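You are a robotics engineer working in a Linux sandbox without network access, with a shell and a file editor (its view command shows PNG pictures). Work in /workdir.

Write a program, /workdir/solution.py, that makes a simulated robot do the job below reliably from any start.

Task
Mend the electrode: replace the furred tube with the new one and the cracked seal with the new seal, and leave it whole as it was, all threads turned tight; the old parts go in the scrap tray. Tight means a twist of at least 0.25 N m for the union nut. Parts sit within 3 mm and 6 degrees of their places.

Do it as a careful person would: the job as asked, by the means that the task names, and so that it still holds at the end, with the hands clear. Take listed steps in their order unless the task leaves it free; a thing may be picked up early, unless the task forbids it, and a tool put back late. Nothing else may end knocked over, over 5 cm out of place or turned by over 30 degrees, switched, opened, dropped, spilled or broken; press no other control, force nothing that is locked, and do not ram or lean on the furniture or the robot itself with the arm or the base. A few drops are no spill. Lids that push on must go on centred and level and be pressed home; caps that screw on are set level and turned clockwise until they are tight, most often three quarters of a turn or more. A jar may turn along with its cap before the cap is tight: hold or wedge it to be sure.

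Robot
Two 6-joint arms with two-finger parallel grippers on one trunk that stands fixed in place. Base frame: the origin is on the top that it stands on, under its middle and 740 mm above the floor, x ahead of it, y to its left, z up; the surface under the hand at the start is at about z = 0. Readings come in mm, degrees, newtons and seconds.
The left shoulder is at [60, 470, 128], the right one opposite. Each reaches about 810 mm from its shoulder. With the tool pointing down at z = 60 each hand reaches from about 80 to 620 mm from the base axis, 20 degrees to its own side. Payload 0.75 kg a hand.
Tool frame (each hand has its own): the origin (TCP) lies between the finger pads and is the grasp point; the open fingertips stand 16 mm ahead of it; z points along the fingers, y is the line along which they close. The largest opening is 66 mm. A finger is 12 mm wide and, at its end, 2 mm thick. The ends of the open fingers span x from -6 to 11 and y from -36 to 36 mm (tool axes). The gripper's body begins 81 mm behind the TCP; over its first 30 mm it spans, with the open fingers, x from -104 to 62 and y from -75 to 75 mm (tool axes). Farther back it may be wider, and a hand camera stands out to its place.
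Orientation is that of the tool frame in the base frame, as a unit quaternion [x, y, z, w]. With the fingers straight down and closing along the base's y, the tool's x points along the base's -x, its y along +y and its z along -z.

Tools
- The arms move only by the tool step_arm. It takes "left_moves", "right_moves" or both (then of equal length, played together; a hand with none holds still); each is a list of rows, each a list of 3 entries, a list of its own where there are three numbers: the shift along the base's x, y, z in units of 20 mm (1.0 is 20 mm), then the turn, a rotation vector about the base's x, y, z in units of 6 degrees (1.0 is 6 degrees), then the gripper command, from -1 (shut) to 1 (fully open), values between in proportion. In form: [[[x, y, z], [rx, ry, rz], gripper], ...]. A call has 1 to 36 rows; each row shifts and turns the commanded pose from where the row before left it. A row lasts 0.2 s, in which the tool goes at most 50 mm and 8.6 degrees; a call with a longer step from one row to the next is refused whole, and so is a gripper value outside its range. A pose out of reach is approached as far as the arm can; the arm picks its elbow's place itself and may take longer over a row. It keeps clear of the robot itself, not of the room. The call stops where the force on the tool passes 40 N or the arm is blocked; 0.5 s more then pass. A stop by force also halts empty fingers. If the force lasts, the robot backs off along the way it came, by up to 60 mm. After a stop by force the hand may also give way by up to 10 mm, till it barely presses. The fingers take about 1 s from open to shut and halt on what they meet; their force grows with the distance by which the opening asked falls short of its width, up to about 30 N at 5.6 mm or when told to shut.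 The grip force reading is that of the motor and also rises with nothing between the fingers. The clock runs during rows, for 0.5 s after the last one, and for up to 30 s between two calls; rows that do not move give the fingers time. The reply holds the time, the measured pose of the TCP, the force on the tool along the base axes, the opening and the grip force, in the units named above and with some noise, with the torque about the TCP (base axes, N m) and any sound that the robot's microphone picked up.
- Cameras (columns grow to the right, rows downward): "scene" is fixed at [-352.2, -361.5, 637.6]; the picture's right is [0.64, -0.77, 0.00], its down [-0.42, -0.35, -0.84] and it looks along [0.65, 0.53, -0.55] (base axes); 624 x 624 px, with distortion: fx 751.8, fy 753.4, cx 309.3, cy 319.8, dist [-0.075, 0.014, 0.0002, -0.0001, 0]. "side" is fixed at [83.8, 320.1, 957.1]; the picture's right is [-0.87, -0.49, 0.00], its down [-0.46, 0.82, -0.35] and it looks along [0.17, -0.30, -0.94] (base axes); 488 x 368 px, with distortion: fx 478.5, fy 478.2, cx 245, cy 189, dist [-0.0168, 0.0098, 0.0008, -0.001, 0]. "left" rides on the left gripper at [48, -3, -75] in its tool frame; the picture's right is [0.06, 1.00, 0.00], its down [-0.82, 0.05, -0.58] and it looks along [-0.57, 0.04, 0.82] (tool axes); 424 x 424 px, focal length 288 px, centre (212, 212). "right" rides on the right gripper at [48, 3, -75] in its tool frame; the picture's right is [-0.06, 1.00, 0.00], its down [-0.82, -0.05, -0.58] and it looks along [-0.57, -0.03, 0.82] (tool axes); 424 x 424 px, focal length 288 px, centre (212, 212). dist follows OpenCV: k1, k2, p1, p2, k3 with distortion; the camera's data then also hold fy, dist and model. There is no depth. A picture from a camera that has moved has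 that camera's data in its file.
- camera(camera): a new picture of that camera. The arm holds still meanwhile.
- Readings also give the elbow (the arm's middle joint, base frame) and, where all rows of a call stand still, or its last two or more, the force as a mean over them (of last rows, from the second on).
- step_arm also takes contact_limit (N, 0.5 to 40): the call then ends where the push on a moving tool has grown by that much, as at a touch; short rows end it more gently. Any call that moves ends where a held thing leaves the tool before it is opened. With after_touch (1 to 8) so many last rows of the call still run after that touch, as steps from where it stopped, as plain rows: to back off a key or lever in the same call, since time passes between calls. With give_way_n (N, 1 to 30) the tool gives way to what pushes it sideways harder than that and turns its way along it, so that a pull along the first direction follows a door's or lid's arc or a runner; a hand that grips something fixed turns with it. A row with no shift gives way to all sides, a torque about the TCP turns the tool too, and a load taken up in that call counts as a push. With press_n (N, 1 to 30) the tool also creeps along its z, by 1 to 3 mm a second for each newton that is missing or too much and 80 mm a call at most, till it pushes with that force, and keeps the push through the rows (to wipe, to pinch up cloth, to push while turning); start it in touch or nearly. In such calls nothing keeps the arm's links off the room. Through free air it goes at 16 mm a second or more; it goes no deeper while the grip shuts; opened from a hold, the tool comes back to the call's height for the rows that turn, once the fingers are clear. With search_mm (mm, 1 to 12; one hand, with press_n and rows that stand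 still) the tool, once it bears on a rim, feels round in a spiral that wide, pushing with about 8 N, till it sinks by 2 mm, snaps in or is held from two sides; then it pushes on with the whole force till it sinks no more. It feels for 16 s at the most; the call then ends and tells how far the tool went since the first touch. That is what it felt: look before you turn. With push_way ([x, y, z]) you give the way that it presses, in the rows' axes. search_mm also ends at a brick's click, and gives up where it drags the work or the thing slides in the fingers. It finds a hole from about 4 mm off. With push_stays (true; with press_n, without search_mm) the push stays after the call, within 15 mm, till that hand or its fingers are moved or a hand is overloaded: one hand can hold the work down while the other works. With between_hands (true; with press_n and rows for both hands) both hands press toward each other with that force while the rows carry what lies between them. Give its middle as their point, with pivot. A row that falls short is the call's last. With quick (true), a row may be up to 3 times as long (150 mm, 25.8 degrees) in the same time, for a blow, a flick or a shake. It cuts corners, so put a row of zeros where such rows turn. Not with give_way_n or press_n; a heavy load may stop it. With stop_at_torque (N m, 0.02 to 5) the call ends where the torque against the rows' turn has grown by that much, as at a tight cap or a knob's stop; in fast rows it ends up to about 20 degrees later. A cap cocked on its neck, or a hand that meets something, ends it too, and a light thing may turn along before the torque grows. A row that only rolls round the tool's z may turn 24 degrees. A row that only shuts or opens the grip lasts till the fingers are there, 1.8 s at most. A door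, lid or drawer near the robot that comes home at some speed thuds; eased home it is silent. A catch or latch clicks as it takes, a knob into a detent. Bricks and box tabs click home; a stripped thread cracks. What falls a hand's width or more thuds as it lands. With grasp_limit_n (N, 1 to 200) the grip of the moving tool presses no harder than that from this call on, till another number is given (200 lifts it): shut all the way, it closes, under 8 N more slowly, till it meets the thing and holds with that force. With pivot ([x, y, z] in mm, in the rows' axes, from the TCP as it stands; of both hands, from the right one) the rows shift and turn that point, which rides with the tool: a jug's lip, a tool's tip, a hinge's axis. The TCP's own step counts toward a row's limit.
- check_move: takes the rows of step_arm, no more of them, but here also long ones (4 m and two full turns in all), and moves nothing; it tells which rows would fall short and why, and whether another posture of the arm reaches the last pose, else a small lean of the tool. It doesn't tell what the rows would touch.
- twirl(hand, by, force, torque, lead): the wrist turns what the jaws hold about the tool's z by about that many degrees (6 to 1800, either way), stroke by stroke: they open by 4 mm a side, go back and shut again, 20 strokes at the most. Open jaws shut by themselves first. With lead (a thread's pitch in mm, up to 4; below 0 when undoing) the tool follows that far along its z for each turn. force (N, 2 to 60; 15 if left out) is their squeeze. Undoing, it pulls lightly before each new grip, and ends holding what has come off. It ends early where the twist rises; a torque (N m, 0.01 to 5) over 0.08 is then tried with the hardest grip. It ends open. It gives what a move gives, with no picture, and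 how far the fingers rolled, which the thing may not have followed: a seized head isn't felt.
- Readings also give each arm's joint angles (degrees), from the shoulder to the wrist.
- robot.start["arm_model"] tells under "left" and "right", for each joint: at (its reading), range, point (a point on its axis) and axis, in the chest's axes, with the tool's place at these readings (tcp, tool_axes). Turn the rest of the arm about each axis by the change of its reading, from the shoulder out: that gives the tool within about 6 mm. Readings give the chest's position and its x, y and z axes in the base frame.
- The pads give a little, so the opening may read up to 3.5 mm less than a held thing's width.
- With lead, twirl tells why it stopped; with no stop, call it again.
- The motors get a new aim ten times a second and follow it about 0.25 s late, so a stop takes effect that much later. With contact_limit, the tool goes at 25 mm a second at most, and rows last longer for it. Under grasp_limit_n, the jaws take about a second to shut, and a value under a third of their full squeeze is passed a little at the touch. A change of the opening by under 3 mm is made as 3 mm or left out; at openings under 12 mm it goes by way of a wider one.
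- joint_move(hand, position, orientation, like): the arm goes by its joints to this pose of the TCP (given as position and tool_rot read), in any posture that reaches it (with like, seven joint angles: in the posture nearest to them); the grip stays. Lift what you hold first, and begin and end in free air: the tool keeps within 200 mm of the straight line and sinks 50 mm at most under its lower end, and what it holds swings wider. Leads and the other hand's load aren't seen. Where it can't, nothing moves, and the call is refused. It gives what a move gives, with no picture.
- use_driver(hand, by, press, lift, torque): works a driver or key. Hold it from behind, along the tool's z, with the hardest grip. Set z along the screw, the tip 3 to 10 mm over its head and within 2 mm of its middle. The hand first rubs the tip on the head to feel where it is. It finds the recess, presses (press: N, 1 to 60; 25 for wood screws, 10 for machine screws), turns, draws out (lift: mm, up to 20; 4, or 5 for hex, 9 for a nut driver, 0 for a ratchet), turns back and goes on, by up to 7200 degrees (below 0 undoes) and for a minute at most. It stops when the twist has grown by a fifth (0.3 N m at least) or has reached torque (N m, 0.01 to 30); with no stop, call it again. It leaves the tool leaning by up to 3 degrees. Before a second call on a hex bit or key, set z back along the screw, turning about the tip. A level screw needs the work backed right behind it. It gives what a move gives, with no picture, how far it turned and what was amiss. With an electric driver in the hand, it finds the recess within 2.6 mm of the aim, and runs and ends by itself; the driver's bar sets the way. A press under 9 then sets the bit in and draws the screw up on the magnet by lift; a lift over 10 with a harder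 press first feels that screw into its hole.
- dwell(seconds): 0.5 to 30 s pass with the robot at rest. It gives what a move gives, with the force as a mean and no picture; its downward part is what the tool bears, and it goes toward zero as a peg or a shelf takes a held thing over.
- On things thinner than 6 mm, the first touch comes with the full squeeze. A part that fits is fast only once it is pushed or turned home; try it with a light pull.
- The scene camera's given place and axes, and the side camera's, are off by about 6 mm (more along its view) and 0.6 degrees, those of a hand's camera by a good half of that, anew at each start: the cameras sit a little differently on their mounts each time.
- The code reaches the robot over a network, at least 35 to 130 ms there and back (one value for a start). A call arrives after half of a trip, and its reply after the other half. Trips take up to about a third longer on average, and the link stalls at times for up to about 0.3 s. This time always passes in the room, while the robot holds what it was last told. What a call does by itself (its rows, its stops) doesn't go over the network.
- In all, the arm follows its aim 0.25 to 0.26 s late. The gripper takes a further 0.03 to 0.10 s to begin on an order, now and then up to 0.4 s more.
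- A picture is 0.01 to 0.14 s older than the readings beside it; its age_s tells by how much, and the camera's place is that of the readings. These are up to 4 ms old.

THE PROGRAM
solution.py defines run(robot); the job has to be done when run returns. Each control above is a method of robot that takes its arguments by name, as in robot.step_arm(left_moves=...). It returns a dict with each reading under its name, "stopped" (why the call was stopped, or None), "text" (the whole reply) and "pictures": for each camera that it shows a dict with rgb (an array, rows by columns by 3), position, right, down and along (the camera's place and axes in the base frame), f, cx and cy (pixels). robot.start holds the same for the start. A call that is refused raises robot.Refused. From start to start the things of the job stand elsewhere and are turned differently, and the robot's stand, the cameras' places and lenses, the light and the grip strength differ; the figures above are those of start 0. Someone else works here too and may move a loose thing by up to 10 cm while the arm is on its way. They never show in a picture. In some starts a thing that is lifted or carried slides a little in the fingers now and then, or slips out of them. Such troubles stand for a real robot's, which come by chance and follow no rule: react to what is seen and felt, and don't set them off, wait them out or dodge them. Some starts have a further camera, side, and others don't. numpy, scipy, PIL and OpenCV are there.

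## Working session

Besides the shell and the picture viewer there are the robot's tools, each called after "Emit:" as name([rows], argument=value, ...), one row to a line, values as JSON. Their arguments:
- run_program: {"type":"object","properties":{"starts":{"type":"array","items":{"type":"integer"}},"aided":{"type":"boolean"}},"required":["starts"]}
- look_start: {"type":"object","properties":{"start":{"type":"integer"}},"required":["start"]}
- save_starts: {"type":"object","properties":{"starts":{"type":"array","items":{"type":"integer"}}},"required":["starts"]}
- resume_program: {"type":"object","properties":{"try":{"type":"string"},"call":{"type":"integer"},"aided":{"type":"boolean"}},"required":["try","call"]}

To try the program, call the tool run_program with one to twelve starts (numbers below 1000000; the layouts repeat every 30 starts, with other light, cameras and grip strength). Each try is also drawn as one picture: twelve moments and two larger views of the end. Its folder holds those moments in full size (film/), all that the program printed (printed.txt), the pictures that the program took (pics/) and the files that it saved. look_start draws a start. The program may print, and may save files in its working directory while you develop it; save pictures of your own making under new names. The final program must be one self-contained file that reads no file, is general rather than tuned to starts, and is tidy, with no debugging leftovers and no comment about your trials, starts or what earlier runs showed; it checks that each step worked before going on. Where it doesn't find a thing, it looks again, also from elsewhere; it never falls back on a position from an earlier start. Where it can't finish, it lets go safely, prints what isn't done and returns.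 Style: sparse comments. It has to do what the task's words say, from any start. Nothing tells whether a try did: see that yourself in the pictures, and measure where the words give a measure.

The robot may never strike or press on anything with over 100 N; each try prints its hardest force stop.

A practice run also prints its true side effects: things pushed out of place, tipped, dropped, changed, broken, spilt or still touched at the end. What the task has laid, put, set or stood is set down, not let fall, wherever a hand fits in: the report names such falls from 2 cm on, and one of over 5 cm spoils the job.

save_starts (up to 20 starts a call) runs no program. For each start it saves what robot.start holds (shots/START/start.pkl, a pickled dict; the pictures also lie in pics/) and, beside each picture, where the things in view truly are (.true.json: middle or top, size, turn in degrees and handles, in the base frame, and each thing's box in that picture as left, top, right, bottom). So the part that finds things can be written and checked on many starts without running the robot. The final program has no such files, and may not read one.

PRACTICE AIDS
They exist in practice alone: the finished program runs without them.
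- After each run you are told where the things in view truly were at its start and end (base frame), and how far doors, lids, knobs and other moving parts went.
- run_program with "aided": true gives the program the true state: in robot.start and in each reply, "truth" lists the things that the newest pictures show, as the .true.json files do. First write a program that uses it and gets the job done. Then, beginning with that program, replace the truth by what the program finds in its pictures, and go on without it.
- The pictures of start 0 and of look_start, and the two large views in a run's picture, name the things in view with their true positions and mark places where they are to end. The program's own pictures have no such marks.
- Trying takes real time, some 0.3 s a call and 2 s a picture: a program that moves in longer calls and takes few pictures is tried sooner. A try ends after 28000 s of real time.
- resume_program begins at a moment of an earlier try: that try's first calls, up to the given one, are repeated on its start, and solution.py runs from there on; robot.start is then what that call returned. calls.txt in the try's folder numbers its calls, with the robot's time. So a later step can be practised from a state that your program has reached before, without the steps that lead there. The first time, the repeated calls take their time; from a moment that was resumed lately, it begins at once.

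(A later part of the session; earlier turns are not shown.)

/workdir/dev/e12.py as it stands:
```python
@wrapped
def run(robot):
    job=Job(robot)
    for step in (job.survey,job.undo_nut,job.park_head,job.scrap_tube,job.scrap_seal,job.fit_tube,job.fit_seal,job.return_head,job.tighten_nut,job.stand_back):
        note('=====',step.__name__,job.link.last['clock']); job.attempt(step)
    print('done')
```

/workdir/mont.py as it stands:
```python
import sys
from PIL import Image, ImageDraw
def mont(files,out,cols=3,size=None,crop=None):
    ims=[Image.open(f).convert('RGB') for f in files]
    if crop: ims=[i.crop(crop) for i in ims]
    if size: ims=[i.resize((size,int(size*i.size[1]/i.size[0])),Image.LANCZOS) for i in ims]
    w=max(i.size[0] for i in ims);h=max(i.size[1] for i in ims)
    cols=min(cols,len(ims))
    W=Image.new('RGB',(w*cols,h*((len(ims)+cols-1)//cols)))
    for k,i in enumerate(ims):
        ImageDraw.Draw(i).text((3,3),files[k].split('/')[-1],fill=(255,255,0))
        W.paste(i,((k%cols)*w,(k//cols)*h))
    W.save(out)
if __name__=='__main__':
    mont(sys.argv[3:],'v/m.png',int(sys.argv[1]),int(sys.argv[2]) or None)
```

```bash
cd /workdir && grep -E "held|sight holder|took head" runs/027_start83/notes.txt | sed -n '1,12p' | cut -c1-100; grep -E "sight rest|first" runs/027_start83/notes.txt | cut -c1-90; python mont.py 3 424 $(ls runs/027_start89/fit_0089* | sed -n '1p') $(ls runs/027_start89/fit_0091* | sed -n '2p') $(ls runs/027_start89/fit_0096* | sed -n '1p') $(ls runs/027_start83/fit_0222* | sed -n '1p;3p') $(ls runs/027_start83/fit_0235* | tail -1)
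```

```text
16 sight holder 2 0.9 191.81 [0.9, 2.99, 0.77, 0.73, 5.05, 0.71]  tube[140, -112, 49] t0 seal[140, -
18 sight holder 2 0.82 157.37 [1.3, 3.33, 0.41, 0.77, 5.01, 2.04]  tube[140, -112, 49] t0 seal[140, 
45 sight holder 2 0.73 120.94 [3.31, 3.42, -0.73, 0.64, 5.26, 2.25]  tube[140, -112, 49] t0 seal[140
49 sight holder g 0.86 118.1 [2.12, 3.54, -1.74, 0.63, 5.34, 2.21]  tube[140, -112, 49] t0 seal[140,
52 sight holder g 0.85 106.65 [2.16, 3.55, -1.17, 0.64, 5.3, 2.22]  tube[140, -112, 49] t0 seal[140,
54 sight holder g 0.85 109.14 [2.68, 3.53, -1.34, 0.63, 5.3, 2.22]  tube[140, -112, 49] t0 seal[140,
57 took head 19.6 10.5 [-0.2, 0.2, -1.33, 0.06, 0.12, 0.1] tube[140, -112, 49] t0 seal[140, -162, 17
64 held 1 0.84 [-0.75, -0.4, 0.22, 0.01, -0.65, -0.0]
66 held 1 0.84 [-0.05, 0.01, -0.04, -0.02, -0.06, 0.0]
69 held 1 0.84 [-0.0, -0.04, 0.03, 0.02, 0.0, -0.0]
87 sight holder 2 0.81 296.62 [-3.37, -6.9, 1.24, 0.45, 1.33, -5.79]  tube[140, -112, 49] t0 seal[14
89 sight holder 2 0.81 263.22 [-2.62, -6.8, 0.94, 0.32, 1.41, -5.88]  tube[140, -112, 49] t0 seal[14
8 first rest 0.83 318.45 [25.53, -14.5, 0.0]
11 sight rest 2 0.79 236.91 [0.03, 0.11, -2.58, -1.99, 5.65, 1.03]  tube[140, -112, 49] t0
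14 first holder 0.84 251.63 [-0.75, -33.34, 0.0]
64 sight rest 2 0.88 122.63 [-0.67, -0.15, -2.56, -1.73, 6.19, 1.16] [-5.75, 6.46, 58.66] 
66 sight rest g 0.8 105.99 [0.44, 1.05, -2.62, -1.73, 6.2, 1.25] [1.49, 1.69, 29.54] shank
69 sight rest g 0.86 112.3 [-0.18, 1.21, -2.92, -1.74, 6.2, 1.27] [-0.0, 0.2, 29.3] shank[
81 sight rest 2 0.7 145.37 [-1.35, 0.89, -1.7, -1.88, 5.95, 2.02]  tube[140, -112, 49] t0 
85 first holder 0.88 354.95 [4.57, 5.84, 0.0]
139 first stand 0.91 211.83 [6.56, -20.22, -0.0]
212 sight rest 2 0.76 156.46 [-2.31, 0.55, -2.03, -1.79, 5.43, 2.42]  tube[160, 50, 83] t0
214 sight rest 2 0.74 126.7 [0.18, -0.81, -1.02, -0.96, 6.14, 1.97]  tube[160, 50, 83] t0 
```

View /workdir/v/m.png

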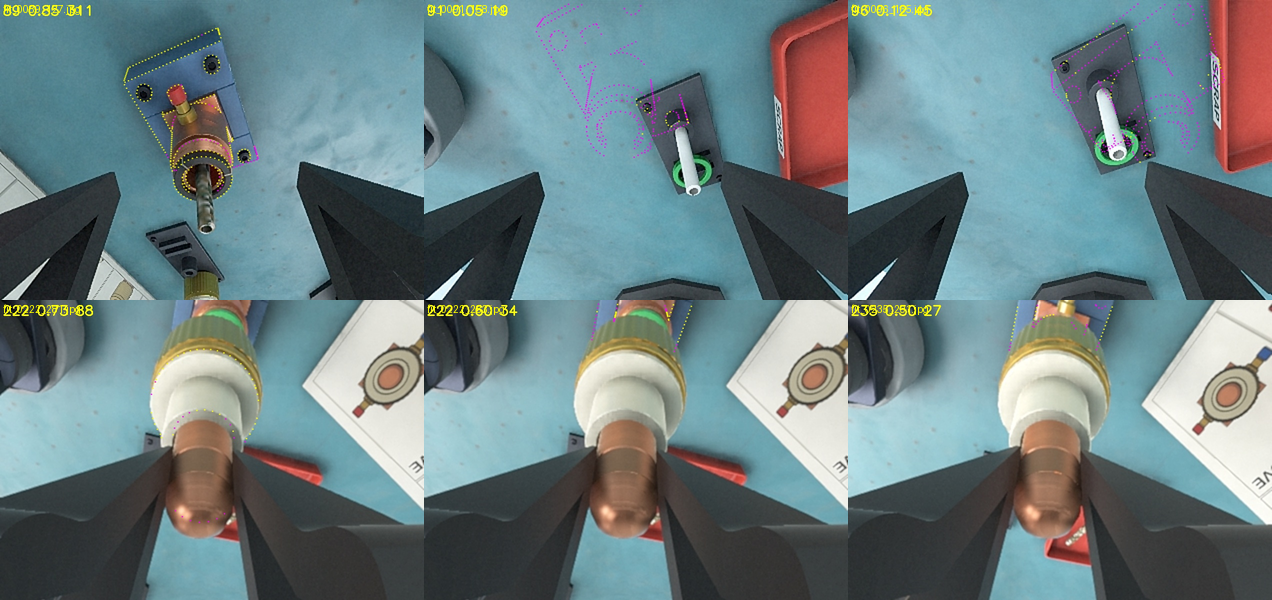

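```bash
cd /workdir && wc -l src/*.py dev/e12.py && cat src/a_geom.py src/b_solid.py src/c_view.py
```

```text
   90 src/a_geom.py
  130 src/b_solid.py
  186 src/c_view.py
   33 src/d_model.py
  266 src/e_hand.py
   75 src/f_grasp.py
  669 src/g_job.py
    6 dev/e12.py
 1455 total
"""Mends a spot-welding electrode: swaps its cooling tube and its seal, and closes it again."""
import copy
import itertools

import cv2
import numpy as np
from scipy.spatial.transform import Rotation as Rot


class Trouble(Exception):
    """A step did not work."""


# ---------------------------------------------------------------- poses (mm, degrees)

UP = np.array([0.0, 0.0, 1.0])


def pose(p=(0, 0, 0), rv=(0, 0, 0)):
    T = np.eye(4)
    T[:3, :3] = Rot.from_rotvec(np.array(rv, float), degrees=True).as_matrix()
    T[:3, 3] = p
    return T


def inv(T):
    M = np.eye(4)
    M[:3, :3] = T[:3, :3].T
    M[:3, 3] = -T[:3, :3].T @ T[:3, 3]
    return M


def apply(T, P):
    return np.asarray(P, float) @ T[:3, :3].T + T[:3, 3]


def rotvec(T):
    return Rot.from_matrix(T[:3, :3]).as_rotvec(degrees=True)


def unit(v):
    return v / (np.linalg.norm(v, axis=-1, keepdims=True) + 1e-12)


def norm(v):
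    return float(np.linalg.norm(v))


def gap(A, B):
    """Shift and turn that lead from pose A to pose B."""
    return np.r_[B[:3, 3] - A[:3, 3], rotvec(B @ inv(A))]


def moved(T, step):
    M = pose(rv=step[3:]) @ T
    M[:3, 3] = T[:3, 3] + step[:3]
    return M


def raised(T, dz):
    return pose((0, 0, dz)) @ T


def tool_pose(p, heading, tilt=0.0):
    """Fingers down, leaning by tilt toward the heading, which is also the way the camera looks."""
    return pose(p, (0, 0, heading)) @ pose(rv=(0, 180 - tilt, 0))


def standing(foot, heading, axis=UP):
    """The pose of a round thing with its foot here and its z along the axis."""
    turn = np.cross(UP, axis)
    return pose(foot, unit(turn) * np.degrees(np.arctan2(norm(turn), axis[2]))) @ pose(rv=(0, 0, heading))


def toward(heading):
    return np.array([np.cos(np.radians(heading)), np.sin(np.radians(heading)), 0])


def bearing(v):
    return float(np.degrees(np.arctan2(v[1], v[0])))


def wrap(angle):
    return (angle + 180) % 360 - 180


def lean(T):
    return float(np.degrees(np.arccos(np.clip(T[2, 2], -1, 1))))


# ---------------------------------------------------------------- solids

# Colours of upward faces, and how bright the sides are beside them.
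TABLE, BLUE, BLACK, SCREW = (58, 88, 95, 1), (61, 89, 116, 0.68), (45, 52, 57, 0.62), (26, 29, 34, 0.9)
COPPER, BRASS, GOLD = (85, 62, 50, 1), (110, 85, 35, 1), (150, 125, 50, 1)
IVORY, WHITE, GREEN = (135, 135, 122, 0.94), (150, 152, 150, 1), (65, 160, 92, 1)
RED, AZURE, ORANGE = (150, 55, 50, 1), (55, 95, 160, 1), (140, 110, 95, 0.75)
PINK, BORE, RUBBER, UNKNOWN = (140, 105, 85, 1), (50, 25, 15, 1), (45, 48, 48, 0.8), (0, 0, 0, 0)


class Solid:
    """A box (half sizes a, b), a tube (radii a, b) or a ball (radius a); edges tells whether to look for its outline."""

    def __init__(self, kind, T, a, b, h, colour, edges=True):
        self.kind, self.T, self.a, self.b, self.h, self.colour, self.edges = kind, T, a, b, h, colour, edges

    def hit(self, rays):
        """Distance along each ray from the origin, and the shade of the face met."""
        o, d = -self.T[:3, 3] @ self.T[:3, :3], rays @ self.T[:3, :3]
        d = np.where(np.abs(d) < 1e-9, 1e-9, d)
        if self.kind == 'ball':
            mid = -d @ o
            q = mid * mid - o @ o + self.a ** 2
            return np.where((q > 0) & (mid > 0), mid - np.sqrt(np.abs(q)), np.inf), np.ones(len(d))

        def span(r):
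            flat = (d[:, :2] ** 2).sum(1)
            mid = -(d[:, :2] @ o[:2]) / flat
            q = mid * mid - (o[:2] @ o[:2] - r * r) / flat
            half = np.where(q > 0, np.sqrt(np.abs(q)), -1e6)
            return mid - half, mid + half

        z0, z1 = np.sort([-o[2] / d[:, 2], (self.h - o[2]) / d[:, 2]], axis=0)
        if self.kind == 'box':
            half = np.array([self.a, self.b])
            near, far = np.sort([(-half - o[:2]) / d[:, :2], (half - o[:2]) / d[:, :2]], axis=0)
            s0, s1 = near.max(1), far.min(1)
        else:
            s0, s1 = span(self.a)
        t, shade = np.maximum(z0, s0), np.where(z0 > s0, 1.0, self.colour[3])
        if self.kind == 'tube' and self.b:
            i0, i1 = span(self.b)
            hole = (t > i0) & (t < i1)
            t, shade = np.where(hole, i1, t), np.where(hole & (self.colour != GREEN), 0.35, shade)
        return np.where((t < np.minimum(z1, s1)) & (t > 0), t, np.inf), shade

    def beside(self, P):
        """How far the points lie outside the solid's ground plan, and their heights over its foot."""
        p = apply(inv(self.T), P)
        if self.kind == 'box':
            return np.linalg.norm(np.maximum(np.abs(p[:, :2]) - (self.a, self.b), 0), axis=1), p[:, 2]
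        return np.maximum(np.hypot(p[:, 0], p[:, 1]) - self.a, 0), p[:, 2]

    def distance(self, P):
        across, z = self.beside(P)
        return float(np.hypot(across, np.maximum(np.abs(z - self.h / 2) - self.h / 2, 0)).min())

    def outline(self, step):
        """Points on the edges and on the silhouette seen from the origin, with their tangents."""
        o = -self.T[:3, 3] @ self.T[:3, :3]
        a, b, h = self.a, self.b, self.h
        points, tangents = [], []

        def line(p, q):
            p, q = np.array(p, float), np.array(q, float)
            n = max(int(round(norm(q - p), 1) / step), 1)
            points.append(p + np.outer((np.arange(n) + 0.5) / n, q - p))
            tangents.append(np.tile(unit(q - p), (n, 1)))

        def circle(centre, r, u=(1, 0, 0), v=(0, 1, 0)):
            n = max(int(2 * np.pi * round(r, 1) / step), 10)
            w = np.arange(n)[:, None] * 2 * np.pi / n
            points.append(centre + r * (np.cos(w) * u + np.sin(w) * v))
            tangents.append(np.cos(w) * v - np.sin(w) * u)

        if self.kind == 'box':
            corners = [(a, b), (-a, b), (-a, -b), (a, -b)]
            for p, q in zip(corners, corners[1:] + corners[:1]):
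                line((*p, 0), (*q, 0))
                line((*p, h), (*q, h))
                line((*p, 0), (*p, h))
        elif self.kind == 'ball':
            k, u = a * a / (o @ o), unit(np.cross(o, [0.1, 0.9, 0.3]))
            circle(o * k, a * np.sqrt(abs(1 - k)), u, np.cross(unit(o), u))
        else:
            for r, z in itertools.product((a, b) if b else (a,), (0, h)):
                circle(UP * z, r)
            far = norm(o[:2])
            for side in (1, -1) if far > a else ():
                w = np.arctan2(o[1], o[0]) + side * np.arccos(a / far)
                line((a * np.cos(w), a * np.sin(w), 0), (a * np.cos(w), a * np.sin(w), h))
        return apply(self.T, np.vstack(points)), np.vstack(tangents) @ self.T[:3, :3].T


def box(x, y, sx, sy, z0, z1, colour, edges=True):
    return Solid('box', pose((x, y, z0)), sx / 2, sy / 2, z1 - z0, colour, edges)


def tube(outer, bore, z0, z1, colour, x=0, y=0, edges=True):
    return Solid('tube', pose((x, y, z0)), outer / 2, bore / 2, z1 - z0, colour, edges)


def placed(solids, T):
    return [Solid(s.kind, T @ s.T, s.a, s.b, s.h, s.colour, s.edges) for s in solids]


def hiding(solids, T, margin=1.0):
    return [Solid(s.kind, T @ s.T, s.a + margin, s.b + margin if s.kind == 'box' else 0, s.h, UNKNOWN, False)
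            for s in solids]


def headway(solids, P):
    """How far the points can sink before one meets the table or a low solid."""
    ways = [P[:, 2]]
    for solid in solids:
        across, z = solid.beside(P)
        ways.append((z - solid.h)[(across == 0) & (solid.T[2, 3] + solid.h < 20)])
    return float(np.concatenate(ways).min())


def cast(solids, rays):
    depth, which = np.full(len(rays), np.inf), np.full(len(rays), -1)
    colour = np.tile(np.array(TABLE[:3], float), (len(rays), 1))
    for i, solid in enumerate(solids):
        t, shade = solid.hit(rays)
        near = t < depth
        depth[near], which[near], colour[near] = t[near], i, np.outer(shade[near], solid.colour[:3])
    return depth, colour, which


# ---------------------------------------------------------------- fitting solids to a picture

# Hue counts for more than brightness, which shading changes.
HUE = 2.2 * np.eye(3) - 1.2 / 3
# Weights on the logarithms of red, green and blue that set a colour off from the table.
TINTS = {BLUE: (0, -3, 3), RED: (1, -0.5, -0.5), BLACK: (0.3, -0.9, -0.7)}


class View:
    def __init__(self, picture):
        rgb = np.ascontiguousarray(picture['rgb'])
        self.K = np.array([[picture['f'], 0, picture['cx'] - 0.5],
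                           [0, picture.get('fy', picture['f']), picture['cy'] - 0.5], [0, 0, 1]])
        if 'dist' in picture:
            rgb = cv2.undistort(rgb, self.K, np.array(picture['dist'], float))
        self.rgb = rgb
        self.img = cv2.GaussianBlur(rgb.astype(np.float32), (0, 0), 0.6)
        axes = np.array([picture['right'], picture['down'], picture['along']]).T
        self.T = pose(picture['position'], Rot.from_matrix(axes).as_rotvec(degrees=True))
        self.blind = np.zeros(rgb.shape[:2], bool)

    def greenness(self):
        red, green, blue = cv2.split(self.img)
        return np.maximum(green - np.maximum(red, blue), -10) / 50

    def showing(self, solids):
        """The view in which these solids stand out best: for green ones, all else takes the table's colour."""
        if solids[0].colour != GREEN:
            return self
        view = copy.copy(self)
        view.img = (self.greenness()[..., None] * np.subtract(GREEN, TABLE)[:3] + TABLE[:3]).astype(np.float32)
        return view

    def pixels(self, P):
        q = P @ self.K.T
        return q[..., :2] / np.maximum(q[..., 2:], 1e-3)

    def rays(self, uv):
        return unit(np.c_[uv, np.ones(len(uv))] @ np.linalg.inv(self.K).T)

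    def normals(self, P, tangents):
        return unit(self.pixels(P + 0.1 * tangents) - self.pixels(P))[:, ::-1] * [1, -1]

    def shows(self, P):
        uv = self.pixels(P)
        ok = (P[:, 2] > 10) & (uv > 3).all(1) & (uv < np.array(self.blind.shape[::-1]) - 4).all(1)
        ok[ok] = ~self.blind[uv[ok, 1].astype(int), uv[ok, 0].astype(int)]
        return ok

    def sample(self, uv):
        uv = uv.astype(np.float32)
        return cv2.remap(self.img, uv[..., 0], uv[..., 1], cv2.INTER_LINEAR, borderMode=cv2.BORDER_REPLICATE)

    def edges(self, solids, others=(), step=2.5):
        """Visible edge points of solids in the camera's frame, their image normals and expected contrast."""
        parts = [s.outline(step) for s in solids if s.edges]
        P, tangents = np.vstack([p for p, _ in parts]), np.vstack([t for _, t in parts])
        keep = self.shows(P)
        P, uv, n = P[keep], self.pixels(P[keep]), self.normals(P[keep], tangents[keep])
        everything = list(solids) + list(others)
        across = np.vstack([uv + k * n for k in (-1.6, -0.3, 0.3, 1.6, 0)])
        depth, colour, which = cast(everything, self.rays(across))
        depth, which = depth.reshape(5, -1), which.reshape(5, -1)
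        tone = np.log(colour.reshape(5, -1, 3) + 15) @ HUE
        change = tone[2] - tone[1]
        size = np.linalg.norm(change, axis=1)
        ok = (depth[4] > np.linalg.norm(P, axis=1) - 1.5) & (size > 0.15)
        ok &= np.linalg.norm(tone[3] - tone[0] - change, axis=1) < 0.75 * size
        ok &= np.array([s.colour != UNKNOWN for s in everything] + [True])[which].all(0)
        return P[ok], n[ok], unit(change[ok])

    def response(self, uv, n, change, reach):
        s = np.arange(-reach - 1, reach + 1.01, 0.5)
        profile = self.sample(uv[:, None] + s[None, :, None] * n[:, None])
        level = cv2.blur(profile, (9, 1))[:, 2:-2] + 15
        rise = ((profile[:, 4:] - profile[:, :-4]) / level) @ HUE
        along = np.einsum('nsc,nc->ns', rise, change)
        slope = np.einsum('nsc,nc->ns', profile[:, 3:-1] - profile[:, 1:-3], change @ HUE / level.mean(1))
        return s[2:-2], along * np.clip(along / (np.linalg.norm(rise, axis=2) + 1e-6), 0, 1), slope

    def match(self, uv, n, change, reach):
        """For each edge point, the way along its normal to the picture's edge, and a weight."""
        s, strength, slope = self.response(uv, n, change, reach)
        peak = np.zeros_like(strength)
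        top = (slope[:, 1:-1] >= slope[:, :-2]) & (slope[:, 1:-1] > slope[:, 2:])
        peak[:, 1:-1] = top * np.tanh(strength[:, 1:-1] / 0.35) * np.exp(-0.5 * (s[1:-1] / reach) ** 2)
        i, k = np.arange(len(uv)), np.clip(peak.argmax(1), 1, len(s) - 2)
        a, b, c = slope[i, k - 1], slope[i, k], slope[i, k + 1]
        shift = s[k] + 0.25 * np.clip((c - a) / np.maximum(2 * b - a - c, 1e-6), -1, 1)
        return shift, (peak[i, k] > 0.1) * np.clip(strength[i, k] / 0.2, 0, 1)

    def slide(self, P, n, change, reach):
        """Turn about the camera that best lays the edge points on the picture's edges."""
        uv = self.pixels(P)
        s, strength, _ = self.response(uv, n, change, int(reach * 1.5) + 10)
        strength = cv2.dilate(np.tanh(np.maximum(strength, 0) / 0.3), np.ones((1, 5)))
        strength -= cv2.blur(strength, (31, 1))
        grid = np.arange(-reach, reach + 1, 2.0)
        shifts = np.stack(np.meshgrid(grid, grid), -1).reshape(-1, 2)
        index = np.clip(np.rint((shifts @ n.T - s[0]) * 2).astype(int), 0, len(s) - 1)
        best = shifts[strength[np.arange(len(uv)), index].mean(1).argmax()]
        return pose(rv=np.degrees(np.cross(*self.rays(uv.mean(0) + np.array([[0, 0], best])))))

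    def fit(self, T, edges_at, sigma, frame=None, reach=0):
        """Refines the pose T (camera frame) of a thing whose edges are edges_at(T).

        sigma tells how far it may shift and turn along the axes of frame (the camera's if left out).
        Returns the pose, the share of edge points that lie on edges of the picture, and their number.
        """
        first, frame = T, np.eye(4) if frame is None else frame
        stiffness = np.diag(np.array(sigma, float) ** -2)
        for r in (reach, reach // 2) if reach > 8 else ():
            P, n, change = edges_at(T)
            if len(P) >= 10:
                T = self.slide(P, n, change, r) @ T
        for r in (7, 5, 4, 3, 2.5, 2):
            P, n, change = edges_at(T)
            if len(P) < 10:
                return first, 0.0, 0
            shift, weight = self.match(self.pixels(P), n, change, r)
            goal, local = self.pixels(P) + shift[:, None] * n, apply(inv(T), P)
            for _ in range(3):
                P = apply(T, local)
                uv = self.pixels(P)
                error = ((goal - uv) * n).sum(1)
                g = np.c_[n * self.K[0, 0], -((uv - self.K[:2, 2]) * n).sum(1)] / P[:, 2:] @ frame[:3, :3]
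                J = np.c_[g, np.radians(np.cross(apply(inv(frame), P), g))]
                w = weight / (1 + (error / (0.2 * r)) ** 2)
                off = gap(np.eye(4), inv(frame) @ T @ inv(first) @ frame)
                x = np.linalg.solve(J.T @ (J * w[:, None]) + stiffness, J.T @ (w * error) - stiffness @ off)
                T = frame @ pose(x[:3], x[3:]) @ inv(frame) @ T
        good = np.minimum(1.5 * weight, 1) * (np.abs(error) < 1)
        return T, float(good.mean()), float(good.sum())

    def fit_solids(self, T, solids, others, sigma, frame=None, reach=0, step=2.5):
        return self.fit(T, lambda X: self.edges(placed(solids, X), others, step), sigma, frame, reach)

    def tones(self, colour, places):
        """How much of this colour the picture shows at these places; nan where it does not see them."""
        P = apply(inv(self.T), places)
        tone = np.log(self.sample(self.pixels(P)) + 15) @ TINTS[colour]
        return np.where(self.shows(P.reshape(-1, 3)).reshape(tone.shape), tone, np.nan).astype(np.float32)

    def footprints(self, slab, middle, radius, count=3):
        """The likeliest poses, within radius of middle, of a box that stands on the table."""
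        cell, half = 3.0, (slab.a, slab.b)
        n = int((radius + max(half)) / cell)
        x, y = np.meshgrid(*[np.arange(-n, n + 1, dtype=np.float32) * cell] * 2)
        maps = [self.tones(slab.colour, np.dstack([x + middle[0], y + middle[1], 0 * x + z])) for z in (0, slab.h)]
        peaks = []
        for yaw in range(0, 180, 4):
            frame, turn = pose((*middle[:2], 0), (0, 0, yaw)), cv2.getRotationMatrix2D((n, n), yaw, 1)
            foot, top = (cv2.warpAffine(m, turn, m.shape, borderValue=np.nan) for m in maps)
            eye, score = apply(inv(frame), self.T[:3, 3]), 0
            for k, side in itertools.product((0, 1), (-1, 1)):
                tone = np.where(side * (eye[k] - (x, y)[k]) > 0, foot, top)
                edge = np.roll(tone, side, 1 - k) - np.roll(tone, -side, 1 - k)
                edge = np.tanh(np.maximum(np.nan_to_num(edge), 0) / 0.3)
                edge = cv2.blur(edge, (1, int(1.8 * half[1] / cell)) if k == 0 else (int(1.8 * half[0] / cell), 1))
                score = score + np.sqrt(np.abs(np.roll(edge, -side * round(half[k] / cell), 1 - k)))
            score *= np.hypot(x, y) < radius
            for _ in range(count):
                i, j = np.unravel_index(score.argmax(), score.shape)
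                peaks.append((score[i, j], frame @ pose((x[i, j], y[i, j], 0))))
                score[max(i - 5, 0):i + 6, max(j - 5, 0):j + 6] = 0
        best = []
        for _, T in sorted(peaks, key=lambda p: -p[0]):
            if len(best) < count and all(norm(T[:3, 3] - B[:3, 3]) > 15 for B in best):
                best.append(T)
        return best

    def on_level(self, T, z):
        """The upright pose at height z (base frame) that looks like the pose T (camera frame)."""
        W, eye = self.T @ T, self.T[:3, 3]
        return pose(eye + (W[:3, 3] - eye) * (z - eye[2]) / (W[2, 3] - eye[2]), (0, 0, bearing(W[:3, 0])))

    def search(self, solids, middle, radius, others=()):
        """How well the solids, of which the first is a box on the table, fit at best, and where."""
        best = -1.0, None
        for place, flip in itertools.product(self.footprints(solids[0], middle, radius), (0, 180)):
            T = inv(self.T) @ place @ pose(rv=(0, 0, flip)) @ inv(solids[0].T)
            T, share, count = self.fit_solids(T, solids, others, (8, 8, 4, 1, 1, 6), frame=T)
            best = max(best, (share * count / (count + 15), self.on_level(T, 0)), key=lambda b: b[0])
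        return best
```

```bash
cd /workdir && cat src/d_model.py src/e_hand.py src/f_grasp.py
```

```text
# ---------------------------------------------------------------- the things of the job

def holder_solids():
    solids = [box(0, 0, 68, 96, 0, 25.6, BLUE), box(0, 0, 40, 40, 0, 29.5, ORANGE),
              tube(39.5, 0, 29.5, 72, COPPER), tube(36.2, 20.5, 72, 82, PINK), tube(24.5, 20.5, 82, 85, PINK),
              tube(20.8, 0, 72, 80, BORE, edges=False)]
    solids += [tube(9.5, 0, 25.6, 30.2, SCREW, x, y) for x in (24, -24) for y in (38, -38)]
    for turn, colour in ((-90, AZURE), (90, RED)):
        nipple = [tube(9.7, 0, 34, 40.5, colour), tube(10, 0, 19, 34, UNKNOWN, edges=False)]
        solids += placed(nipple, pose((0, 0, 48.4), (turn, 0, 0)))
    return solids


def plate_solids(middle, length, socket, rails):
    solids = [box(0, middle, 51.8, length, 0, 5.8, BLACK), tube(19.8, 10, 5.8, 25.3, BLACK, y=socket)]
    solids += [box(0, rails + y, 33.7, 6, 5.8, 14, BLACK) for y in (8, -8)]
    return solids + [tube(6.8, 0, 5.8, 9, SCREW, -19 * k, middle + k * (length / 2 - 6.9)) for k in (1, -1)]


HOLDER = holder_solids()
STAND = plate_solids(-28, 111.8, 0, -50)
REST = plate_solids(-42, 139.8, -44, -84) + [tube(31.7, 22, 5.8, 25.3, BLACK)]
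NUT = [tube(47, 0, 8, 36, UNKNOWN, edges=False), tube(46.5, 0, 36, 41, GOLD, edges=False),
       tube(44.2, 0, 42.1, 45.3, IVORY), tube(29.3, 21.4, 45.3, 69.5, IVORY)]
SHANK = [tube(20, 0, 0, 92, COPPER, edges=False), Solid('ball', pose((0, 0, 97)), 9.7, 0, 0, COPPER)]
HEAD = NUT + SHANK
OLD_TUBE = [tube(9, 0, 0, 85, UNKNOWN, edges=False)]
OLD_SEAL = [tube(35, 25, 0, 6, RUBBER)]
NEW_TUBE = [tube(8.4, 0, 0, 18, BRASS, edges=False), tube(9.1, 5.5, 18, 84, WHITE), tube(7.8, 5.5, 84, 85, WHITE)]
TRAY = [box(0, 0, 110, 150, 0, 25, RED)]
NEW_SEAL = [tube(34.7, 25.7, 0.6, 5.4, GREEN)]


# ---------------------------------------------------------------- an arm with its hand and camera

JOINTS = [0, 1, 3, 4, 5, 6]
OPEN = 66.0
# A fully open finger's outline as its camera sees it, and the rest of its bulk (tool frame).
FINGER = np.array([[13.8, 47.8, -13.3], [8.4, 33.2, 16.3], [-1.6, 32.9, 15.5], [-20.2, 38.0, -36.7]])
FINGER_ROOT = np.array([[16, 53, -22], [20, 110, -30], [10, 110, -60], [-30, 38, -60], [14, 33, -40]])
# How much error (mm squared) a move of each joint is expected to leave.
JOINT_COST = np.array([0.08, 0.8, 0.25, 0.03, 0.05, 0.02])
# How far (degrees) a joint's command leads it at rest, and how much more it takes to move it.
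BIAS, FRICTION = np.array([0, -0.8, -0.5, 0, -0.1, 0]), np.array([0.25, 1.0, 0.5, 0.18, 0.3, 0.15])
BODY = np.array(list(itertools.product(np.linspace(-104, 70, 12), np.linspace(-75, 75, 11), (-81, -110))))


class Hand:
    """Poses given to and taken from a hand are true ones: its readings, corrected by what its camera saw."""

    def __init__(self, link, name):
        self.link, self.name = link, name
        start = link.last
        model, chest = start['arm_model'][name], np.array(start['chest position'])
        self.zero = np.array(model['at'])[JOINTS]
        self.range = np.array(model['range'])[JOINTS]
        self.points = np.array(model['point'])[JOINTS] + chest
        self.axes = unit(np.array(model['axis'])[JOINTS])
        self.home = pose(np.array(model['tcp']) + chest,
                         Rot.from_matrix(np.array(model['tool_axes']).T).as_rotvec(degrees=True))
        self.shoulder = self.points[1]
        self.span = norm(self.points[2] - self.points[1]) + norm(self.points[4] - self.points[2])
        self.wrist = apply(inv(self.home), self.points[4])
        self.command, self.command_known = self.reading(), False
        self.grip = OPEN
        self.bias, self.friction, self.way = BIAS, FRICTION, np.zeros(6)
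        self.error = np.zeros(6)
        self.mount = inv(self.reading()) @ View(start['pictures'][name]).T

    def read(self, key):
        return self.link.last[f'{self.name}_{key}']

    def reading(self):
        return pose(self.read('position'), Rot.from_quat(self.read('tool_rot')).as_rotvec(degrees=True))

    def pose(self):
        return moved(self.reading(), self.error)

    def width(self):
        return self.read('grip_width')

    def forward(self, q):
        T, axes, points = np.eye(4), [], []
        for axis, point, angle in zip(self.axes, self.points, q - self.zero):
            axes.append(T[:3, :3] @ axis)
            points.append(apply(T, point))
            turn = pose(rv=axis * angle)
            turn[:3, 3] = point - turn[:3, :3] @ point
            T = T @ turn
        T = T @ self.home
        return T, np.vstack([np.radians(np.cross(axes, T[:3, 3] - np.array(points))).T, np.array(axes).T])

    def joints(self, T, q=None):
        q = np.array(self.read('joint angles'))[JOINTS] if q is None else q
        for _ in range(25):
            now, J = self.forward(q)
            step = gap(now, T)
            if np.abs(step).max() < 0.005:
                break
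            q = q + np.clip(np.linalg.solve(J.T @ J + 1e-4 * np.eye(6), J.T @ step), -15, 15)
        return q

    def spare_reach(self, T):
        return self.span - norm(apply(T, self.wrist) - self.shoulder)

    def ease(self, T):
        """How far the arm is from being stretched out or folded up."""
        return min(self.spare_reach(T), 420 - self.spare_reach(T))

    def within_reach(self, T):
        """The pose, leant outward as far as it takes to reach it."""
        axis = np.cross(toward(self.outward(T[:3, 3])), UP)
        for more in range(45):
            leant = moved(T, np.r_[0, 0, 0, axis * more])
            if self.spare_reach(leant) > 16:
                return leant
        raise Trouble('a place is out of reach')

    def bulk(self, T, opening):
        """Points on the fingers and the body, for the tool at T."""
        fingers = [(x, side * (opening / 2 + y), z) for side in (-1, 1) for z in (16, 8, 0, -15, -35, -60)
                   for x in np.linspace(-2 + 0.35 * (z - 16), 9 - 0.15 * (z - 16), 6) for y in (0, 2 - 0.45 * (z - 16))]
        return apply(T, np.vstack([fingers, BODY]))

    def outward(self, p):
        return bearing(np.asarray(p)[:2] - self.shoulder[:2])

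    def send(self, aims, still=0, **options):
        """Plays the commanded poses as rows; tells whether a limit that was asked for ended the call."""
        rows, grip = [], float(np.clip(2 * self.grip / OPEN - 1, -1, 1))
        for aim in aims:
            step = gap(self.command, aim)
            parts = int(max(norm(step[:3]) / 45, norm(step[3:]) / 8.2)) + 1
            rows += [[(step[:3] / parts / 20).tolist(), (step[3:] / parts / 6).tolist(), grip]] * parts
            self.command = aim
        return self.play(rows + [[[0, 0, 0], [0, 0, 0], grip]] * still, **options)

    def twist(self):
        return self.read('joint angles')[6]

    def roll(self, twist, rate=22.0, **options):
        """Turns the last joint alone to this angle, which grows anticlockwise as seen from above."""
        angle = self.twist() - twist
        n, grip = int(abs(angle) / rate) + 1, float(np.clip(2 * self.grip / OPEN - 1, -1, 1))
        row = [[0, 0, 0], (self.command[:3, 2] * angle / n / 6).tolist(), grip]
        self.command = self.command @ pose(rv=(0, 0, angle))
        return self.play([row] * n, **options)

    def jump(self, goal):
        """A move by the joints in free air; after it the commanded pose is known exactly."""
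        q = self.joints(self.within_reach(moved(goal, -self.error)))
        aim = self.aim(q, 0)
        reply = self.link.call('joint_move', hand=self.name, position=aim[:3, 3].tolist(),
                               orientation=Rot.from_matrix(aim[:3, :3]).as_quat().tolist(), like=np.insert(q, 2, 0).tolist())
        self.command, self.command_known = (self.reading(), False) if reply['stopped'] else (aim, True)
        if reply['stopped']:
            raise Trouble(reply['stopped'])

    def play(self, rows, **options):
        for i in range(0, len(rows), 36):
            reply = self.link.call('step_arm', **{f'{self.name}_moves': rows[i:i + 36]}, **options)
            stopped, short = reply['stopped'], 'out of reach' in reply['text']
            if stopped or short or 'press_n' in options:
                left = norm(gap(self.reading(), self.command)[:3])
                self.command, self.command_known = self.reading(), False
                asked = {'stop_at_torque', 'search_mm'} & set(options)
                if stopped and ('limit at' in stopped or 'left the tool' in stopped or not asked):
                    raise Trouble(stopped)
                if short and left > 20:
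                    raise Trouble('a place is out of reach')
                return bool(stopped)
        return False

    def aim(self, q, way):
        """The command that brings the joints to q when they get there moving the given ways."""
        return self.forward(q + self.bias + self.friction * way)[0]

    def glide(self, *goals, speed=22.0, **options):
        """Straight lines through the goals, at speed mm a row."""
        now = self.reading()
        q, aims = self.joints(now), []
        for goal in goals:
            step = gap(now, self.within_reach(moved(goal, -self.error)))
            n = int(max(norm(step[:3]) / speed, norm(step[3:]) / 6.5)) + 1
            for k in range(1, n + 1):
                last, q = q, self.joints(moved(now, step * k / n), q)
                self.way = np.tanh((q - last) * n / 0.3)
                aims.append(self.aim(q, self.way))
            now = moved(now, step)
        return self.send(aims, **options)

    def miss(self, goal, point):
        """Where a point of the tool, and the tool's attitude, fall short of the goal."""
        return gap(self.pose() @ pose(point), goal @ pose(point))

    def settle(self, goal, point=(0, 0, 0), across=0.6, height=1.5, tries=10):
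        """Small moves in free air, against the joints' friction, until the tool's point is at the goal."""
        scale = np.array([1, 1, across / height, 0.7, 0.7, 0.25])
        for _ in range(tries):
            miss = self.miss(goal, point)
            if norm(miss[:2]) < across and abs(miss[2]) < height and norm(miss[3:5]) < 1.2:
                return True
            q = self.joints(self.reading())
            T, J = self.forward(q)
            J[:3] += np.radians(np.cross(J[3:].T, T[:3, :3] @ np.array(point, float))).T
            step = self.fewest_joints(J * scale[:, None], miss * scale)
            way = np.sign(step)
            self.send([self.aim(q + step, way)])
            short = np.clip(q + step - self.joints(self.reading()), -0.6, 0.6) * np.abs(way)
            turned = way * self.way < 0
            self.friction = np.clip(self.friction + 0.15 * short * way * turned, 0.4 * FRICTION, 2 * FRICTION)
            self.bias = np.clip(self.bias + short * np.where(turned, 0.3, 0.5), BIAS - 1.2 * FRICTION, BIAS + FRICTION)
            self.way = np.where(way != 0, way, self.way)
        return False

    @staticmethod
    def fewest_joints(J, miss):
        best, least = np.zeros(6), np.inf
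        for used in map(np.array, itertools.product((False, True), repeat=6)):
            if used.any():
                step = np.zeros(6)
                step[used] = np.linalg.solve(J[:, used].T @ J[:, used] + 0.01 * np.eye(used.sum()), J[:, used].T @ miss)
                cost = norm(miss - J @ step) ** 2 + JOINT_COST[used].sum()
                if cost < least:
                    best, least = step, cost
        return best

    def relax(self):
        """Takes the wind-up out of the arm, so that it stays where it is."""
        self.send([self.aim(self.joints(self.reading()), 0)])

    def set_grip(self, width, force=200):
        self.grip = width
        self.send([], still=3, grasp_limit_n=force)

    def look(self):
        view = View(self.link.call('camera', camera=self.name)['pictures'][self.name])
        view.reading, view.given = self.reading(), view.T
        view.T = self.pose() @ self.mount
        blind = np.zeros(view.blind.shape, np.uint8)
        for side in (-1, 1):
            bulk = apply(inv(self.mount), self.finger(np.vstack([FINGER, FINGER_ROOT]), side))
            cv2.fillConvexPoly(blind, cv2.convexHull(view.pixels(bulk).astype(np.int32)), 1)
        view.blind = cv2.dilate(blind, np.ones((9, 9))) > 0
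        return view

    def finger(self, points, side):
        return (points + [0, (self.width() - OPEN) / 2, 0]) * [1, side, 1]

    def calibrate(self):
        """Finds the camera's true place on the hand from the outline of the open fingers."""
        view = self.look()
        given = inv(view.given) @ view.reading
        view.blind[:] = False
        points, tangents = [], []
        for side, (i, n) in itertools.product((-1, 1), ((0, 16), (1, 8), (2, 22))):
            a, b = self.finger(FINGER[i:i + 2], side)
            points.append(a + np.linspace(0.1, 0.9, n)[:, None] * (b - a))
            tangents.append(np.tile(unit(b - a) * -side, (n, 1)))
        points, tangents = np.vstack(points), np.vstack(tangents)

        def edges_at(T):
            P, D = apply(T, points), tangents @ T[:3, :3].T
            keep = view.shows(P)
            return P[keep], view.normals(P[keep], D[keep]), np.tile(unit(np.ones(3)), (keep.sum(), 1))

        fits = [view.fit(pose((0, 0, along)) @ given, edges_at, (4, 4, 6, 0.25, 0.25, 0.25), reach=24)
                for along in (0, -4, 4, -8, 8, -12, 12)]
        T, share, _ = max(fits, key=lambda f: round(f[1], 1))
        if share > 0.6:
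            self.mount = inv(T)
        return share > 0.6

    def correct(self, view, T):
        """Takes T as the true pose of the camera that took the picture."""
        view.T = T
        self.error = gap(view.reading, T @ inv(self.mount))


class Link:
    def __init__(self, robot):
        self.robot, self.last, self.sounds = robot, robot.start, []

    def call(self, name, **arguments):
        try:
            reply = getattr(self.robot, name)(**arguments)
        except self.robot.Refused as refusal:
            raise Trouble(f'{name} was refused: {refusal}')
        if 'left_position' in reply:
            self.last = reply
        self.sounds += [line for line in reply['text'].splitlines() if line.startswith('heard')]
        return reply

    def heard(self, sound):
        """Whether the sound came since it was last asked for."""
        before, self.sounds = self.sounds, [line for line in self.sounds if sound not in line]
        return len(before) > len(self.sounds)


# ---------------------------------------------------------------- places and grasps

class Site:
    """A fixture, and the loose things that are known to sit on it."""

    def __init__(self, name, solids):
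        self.name, self.fixed, self.loose = name, solids, {}
        self.T, self.errors = None, {}

    def model(self, without=None):
        return self.fixed + [s for part, group in self.loose.items() if part is not without for s in group]

    def solids(self):
        return placed(self.model(), self.T)

    def put(self, part, z, y=0, play=0):
        T = pose((0, y, z))
        self.loose[part] = hiding(part.solids, T, play) if play else placed(part.solids, T)

    def at(self, z, y=0):
        return apply(self.T, (0, y, z))

    def middle(self):
        return apply(self.T, self.fixed[0].T[:3, 3])


class Part:
    """A round thing that is gripped at this height over its foot, give or take the margin, at this depth along the fingers."""

    def __init__(self, name, solids, width, force, height, depth, margin):
        self.name, self.solids, self.width, self.force = name, solids, width, force
        self.height, self.pad, self.margin = height, np.array([3.4, 0, depth]), margin


class Grasp:
    """G is the part's pose in the tool's frame."""

    def __init__(self, hand, part, tilt):
        self.hand, self.part, self.tilt = hand, part, tilt
        self.G = inv(tool_pose((0, 0, part.height), 0, tilt) @ pose(-part.pad))

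    def tool(self, foot, heading=None, axis=UP):
        """The tool's pose for the part standing with its foot here."""
        return standing(foot, self.hand.outward(foot) if heading is None else heading, axis) @ inv(self.G)

    def pose(self):
        return self.hand.pose() @ self.G

    def foot(self):
        return self.pose()[:3, 3]

    def holds(self):
        return self.hand.grip == 0 and abs(self.hand.width() - self.part.width) < 3.5

    def check(self):
        if not self.holds():
            raise Trouble(f'the {self.part.name} is not in the fingers')

    def refit(self, view, others):
        """Finds how the part lies in the fingers; tells whether it was seen there."""
        C, pad, fits = inv(self.hand.mount), pose(self.part.pad), []
        view = view.showing(self.part.solids)
        for slide, swing in itertools.product((0, 4, -4, 8), (0, 6, -6, 12, -12)):
            G = pad @ pose(rv=(0, swing, 0)) @ inv(pad) @ self.G @ pose((0, 0, -slide))
            fits.append(view.fit_solids(C @ G, self.part.solids, others, (3, 1, 3, 1.5, 5, 0.5), frame=C @ pad, step=1.2))
            if fits[-1][1] > 0.7:
                break
        T, share, _ = max(fits, key=lambda f: f[1])
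        note('held', len(fits), share, gap(self.G, self.hand.mount @ T))
        if share > 0.45:
            G = self.hand.mount @ T
            self.G = G @ pose(rv=(0, 0, bearing(G[1, :3]) - 90))
        return share > 0.45
```

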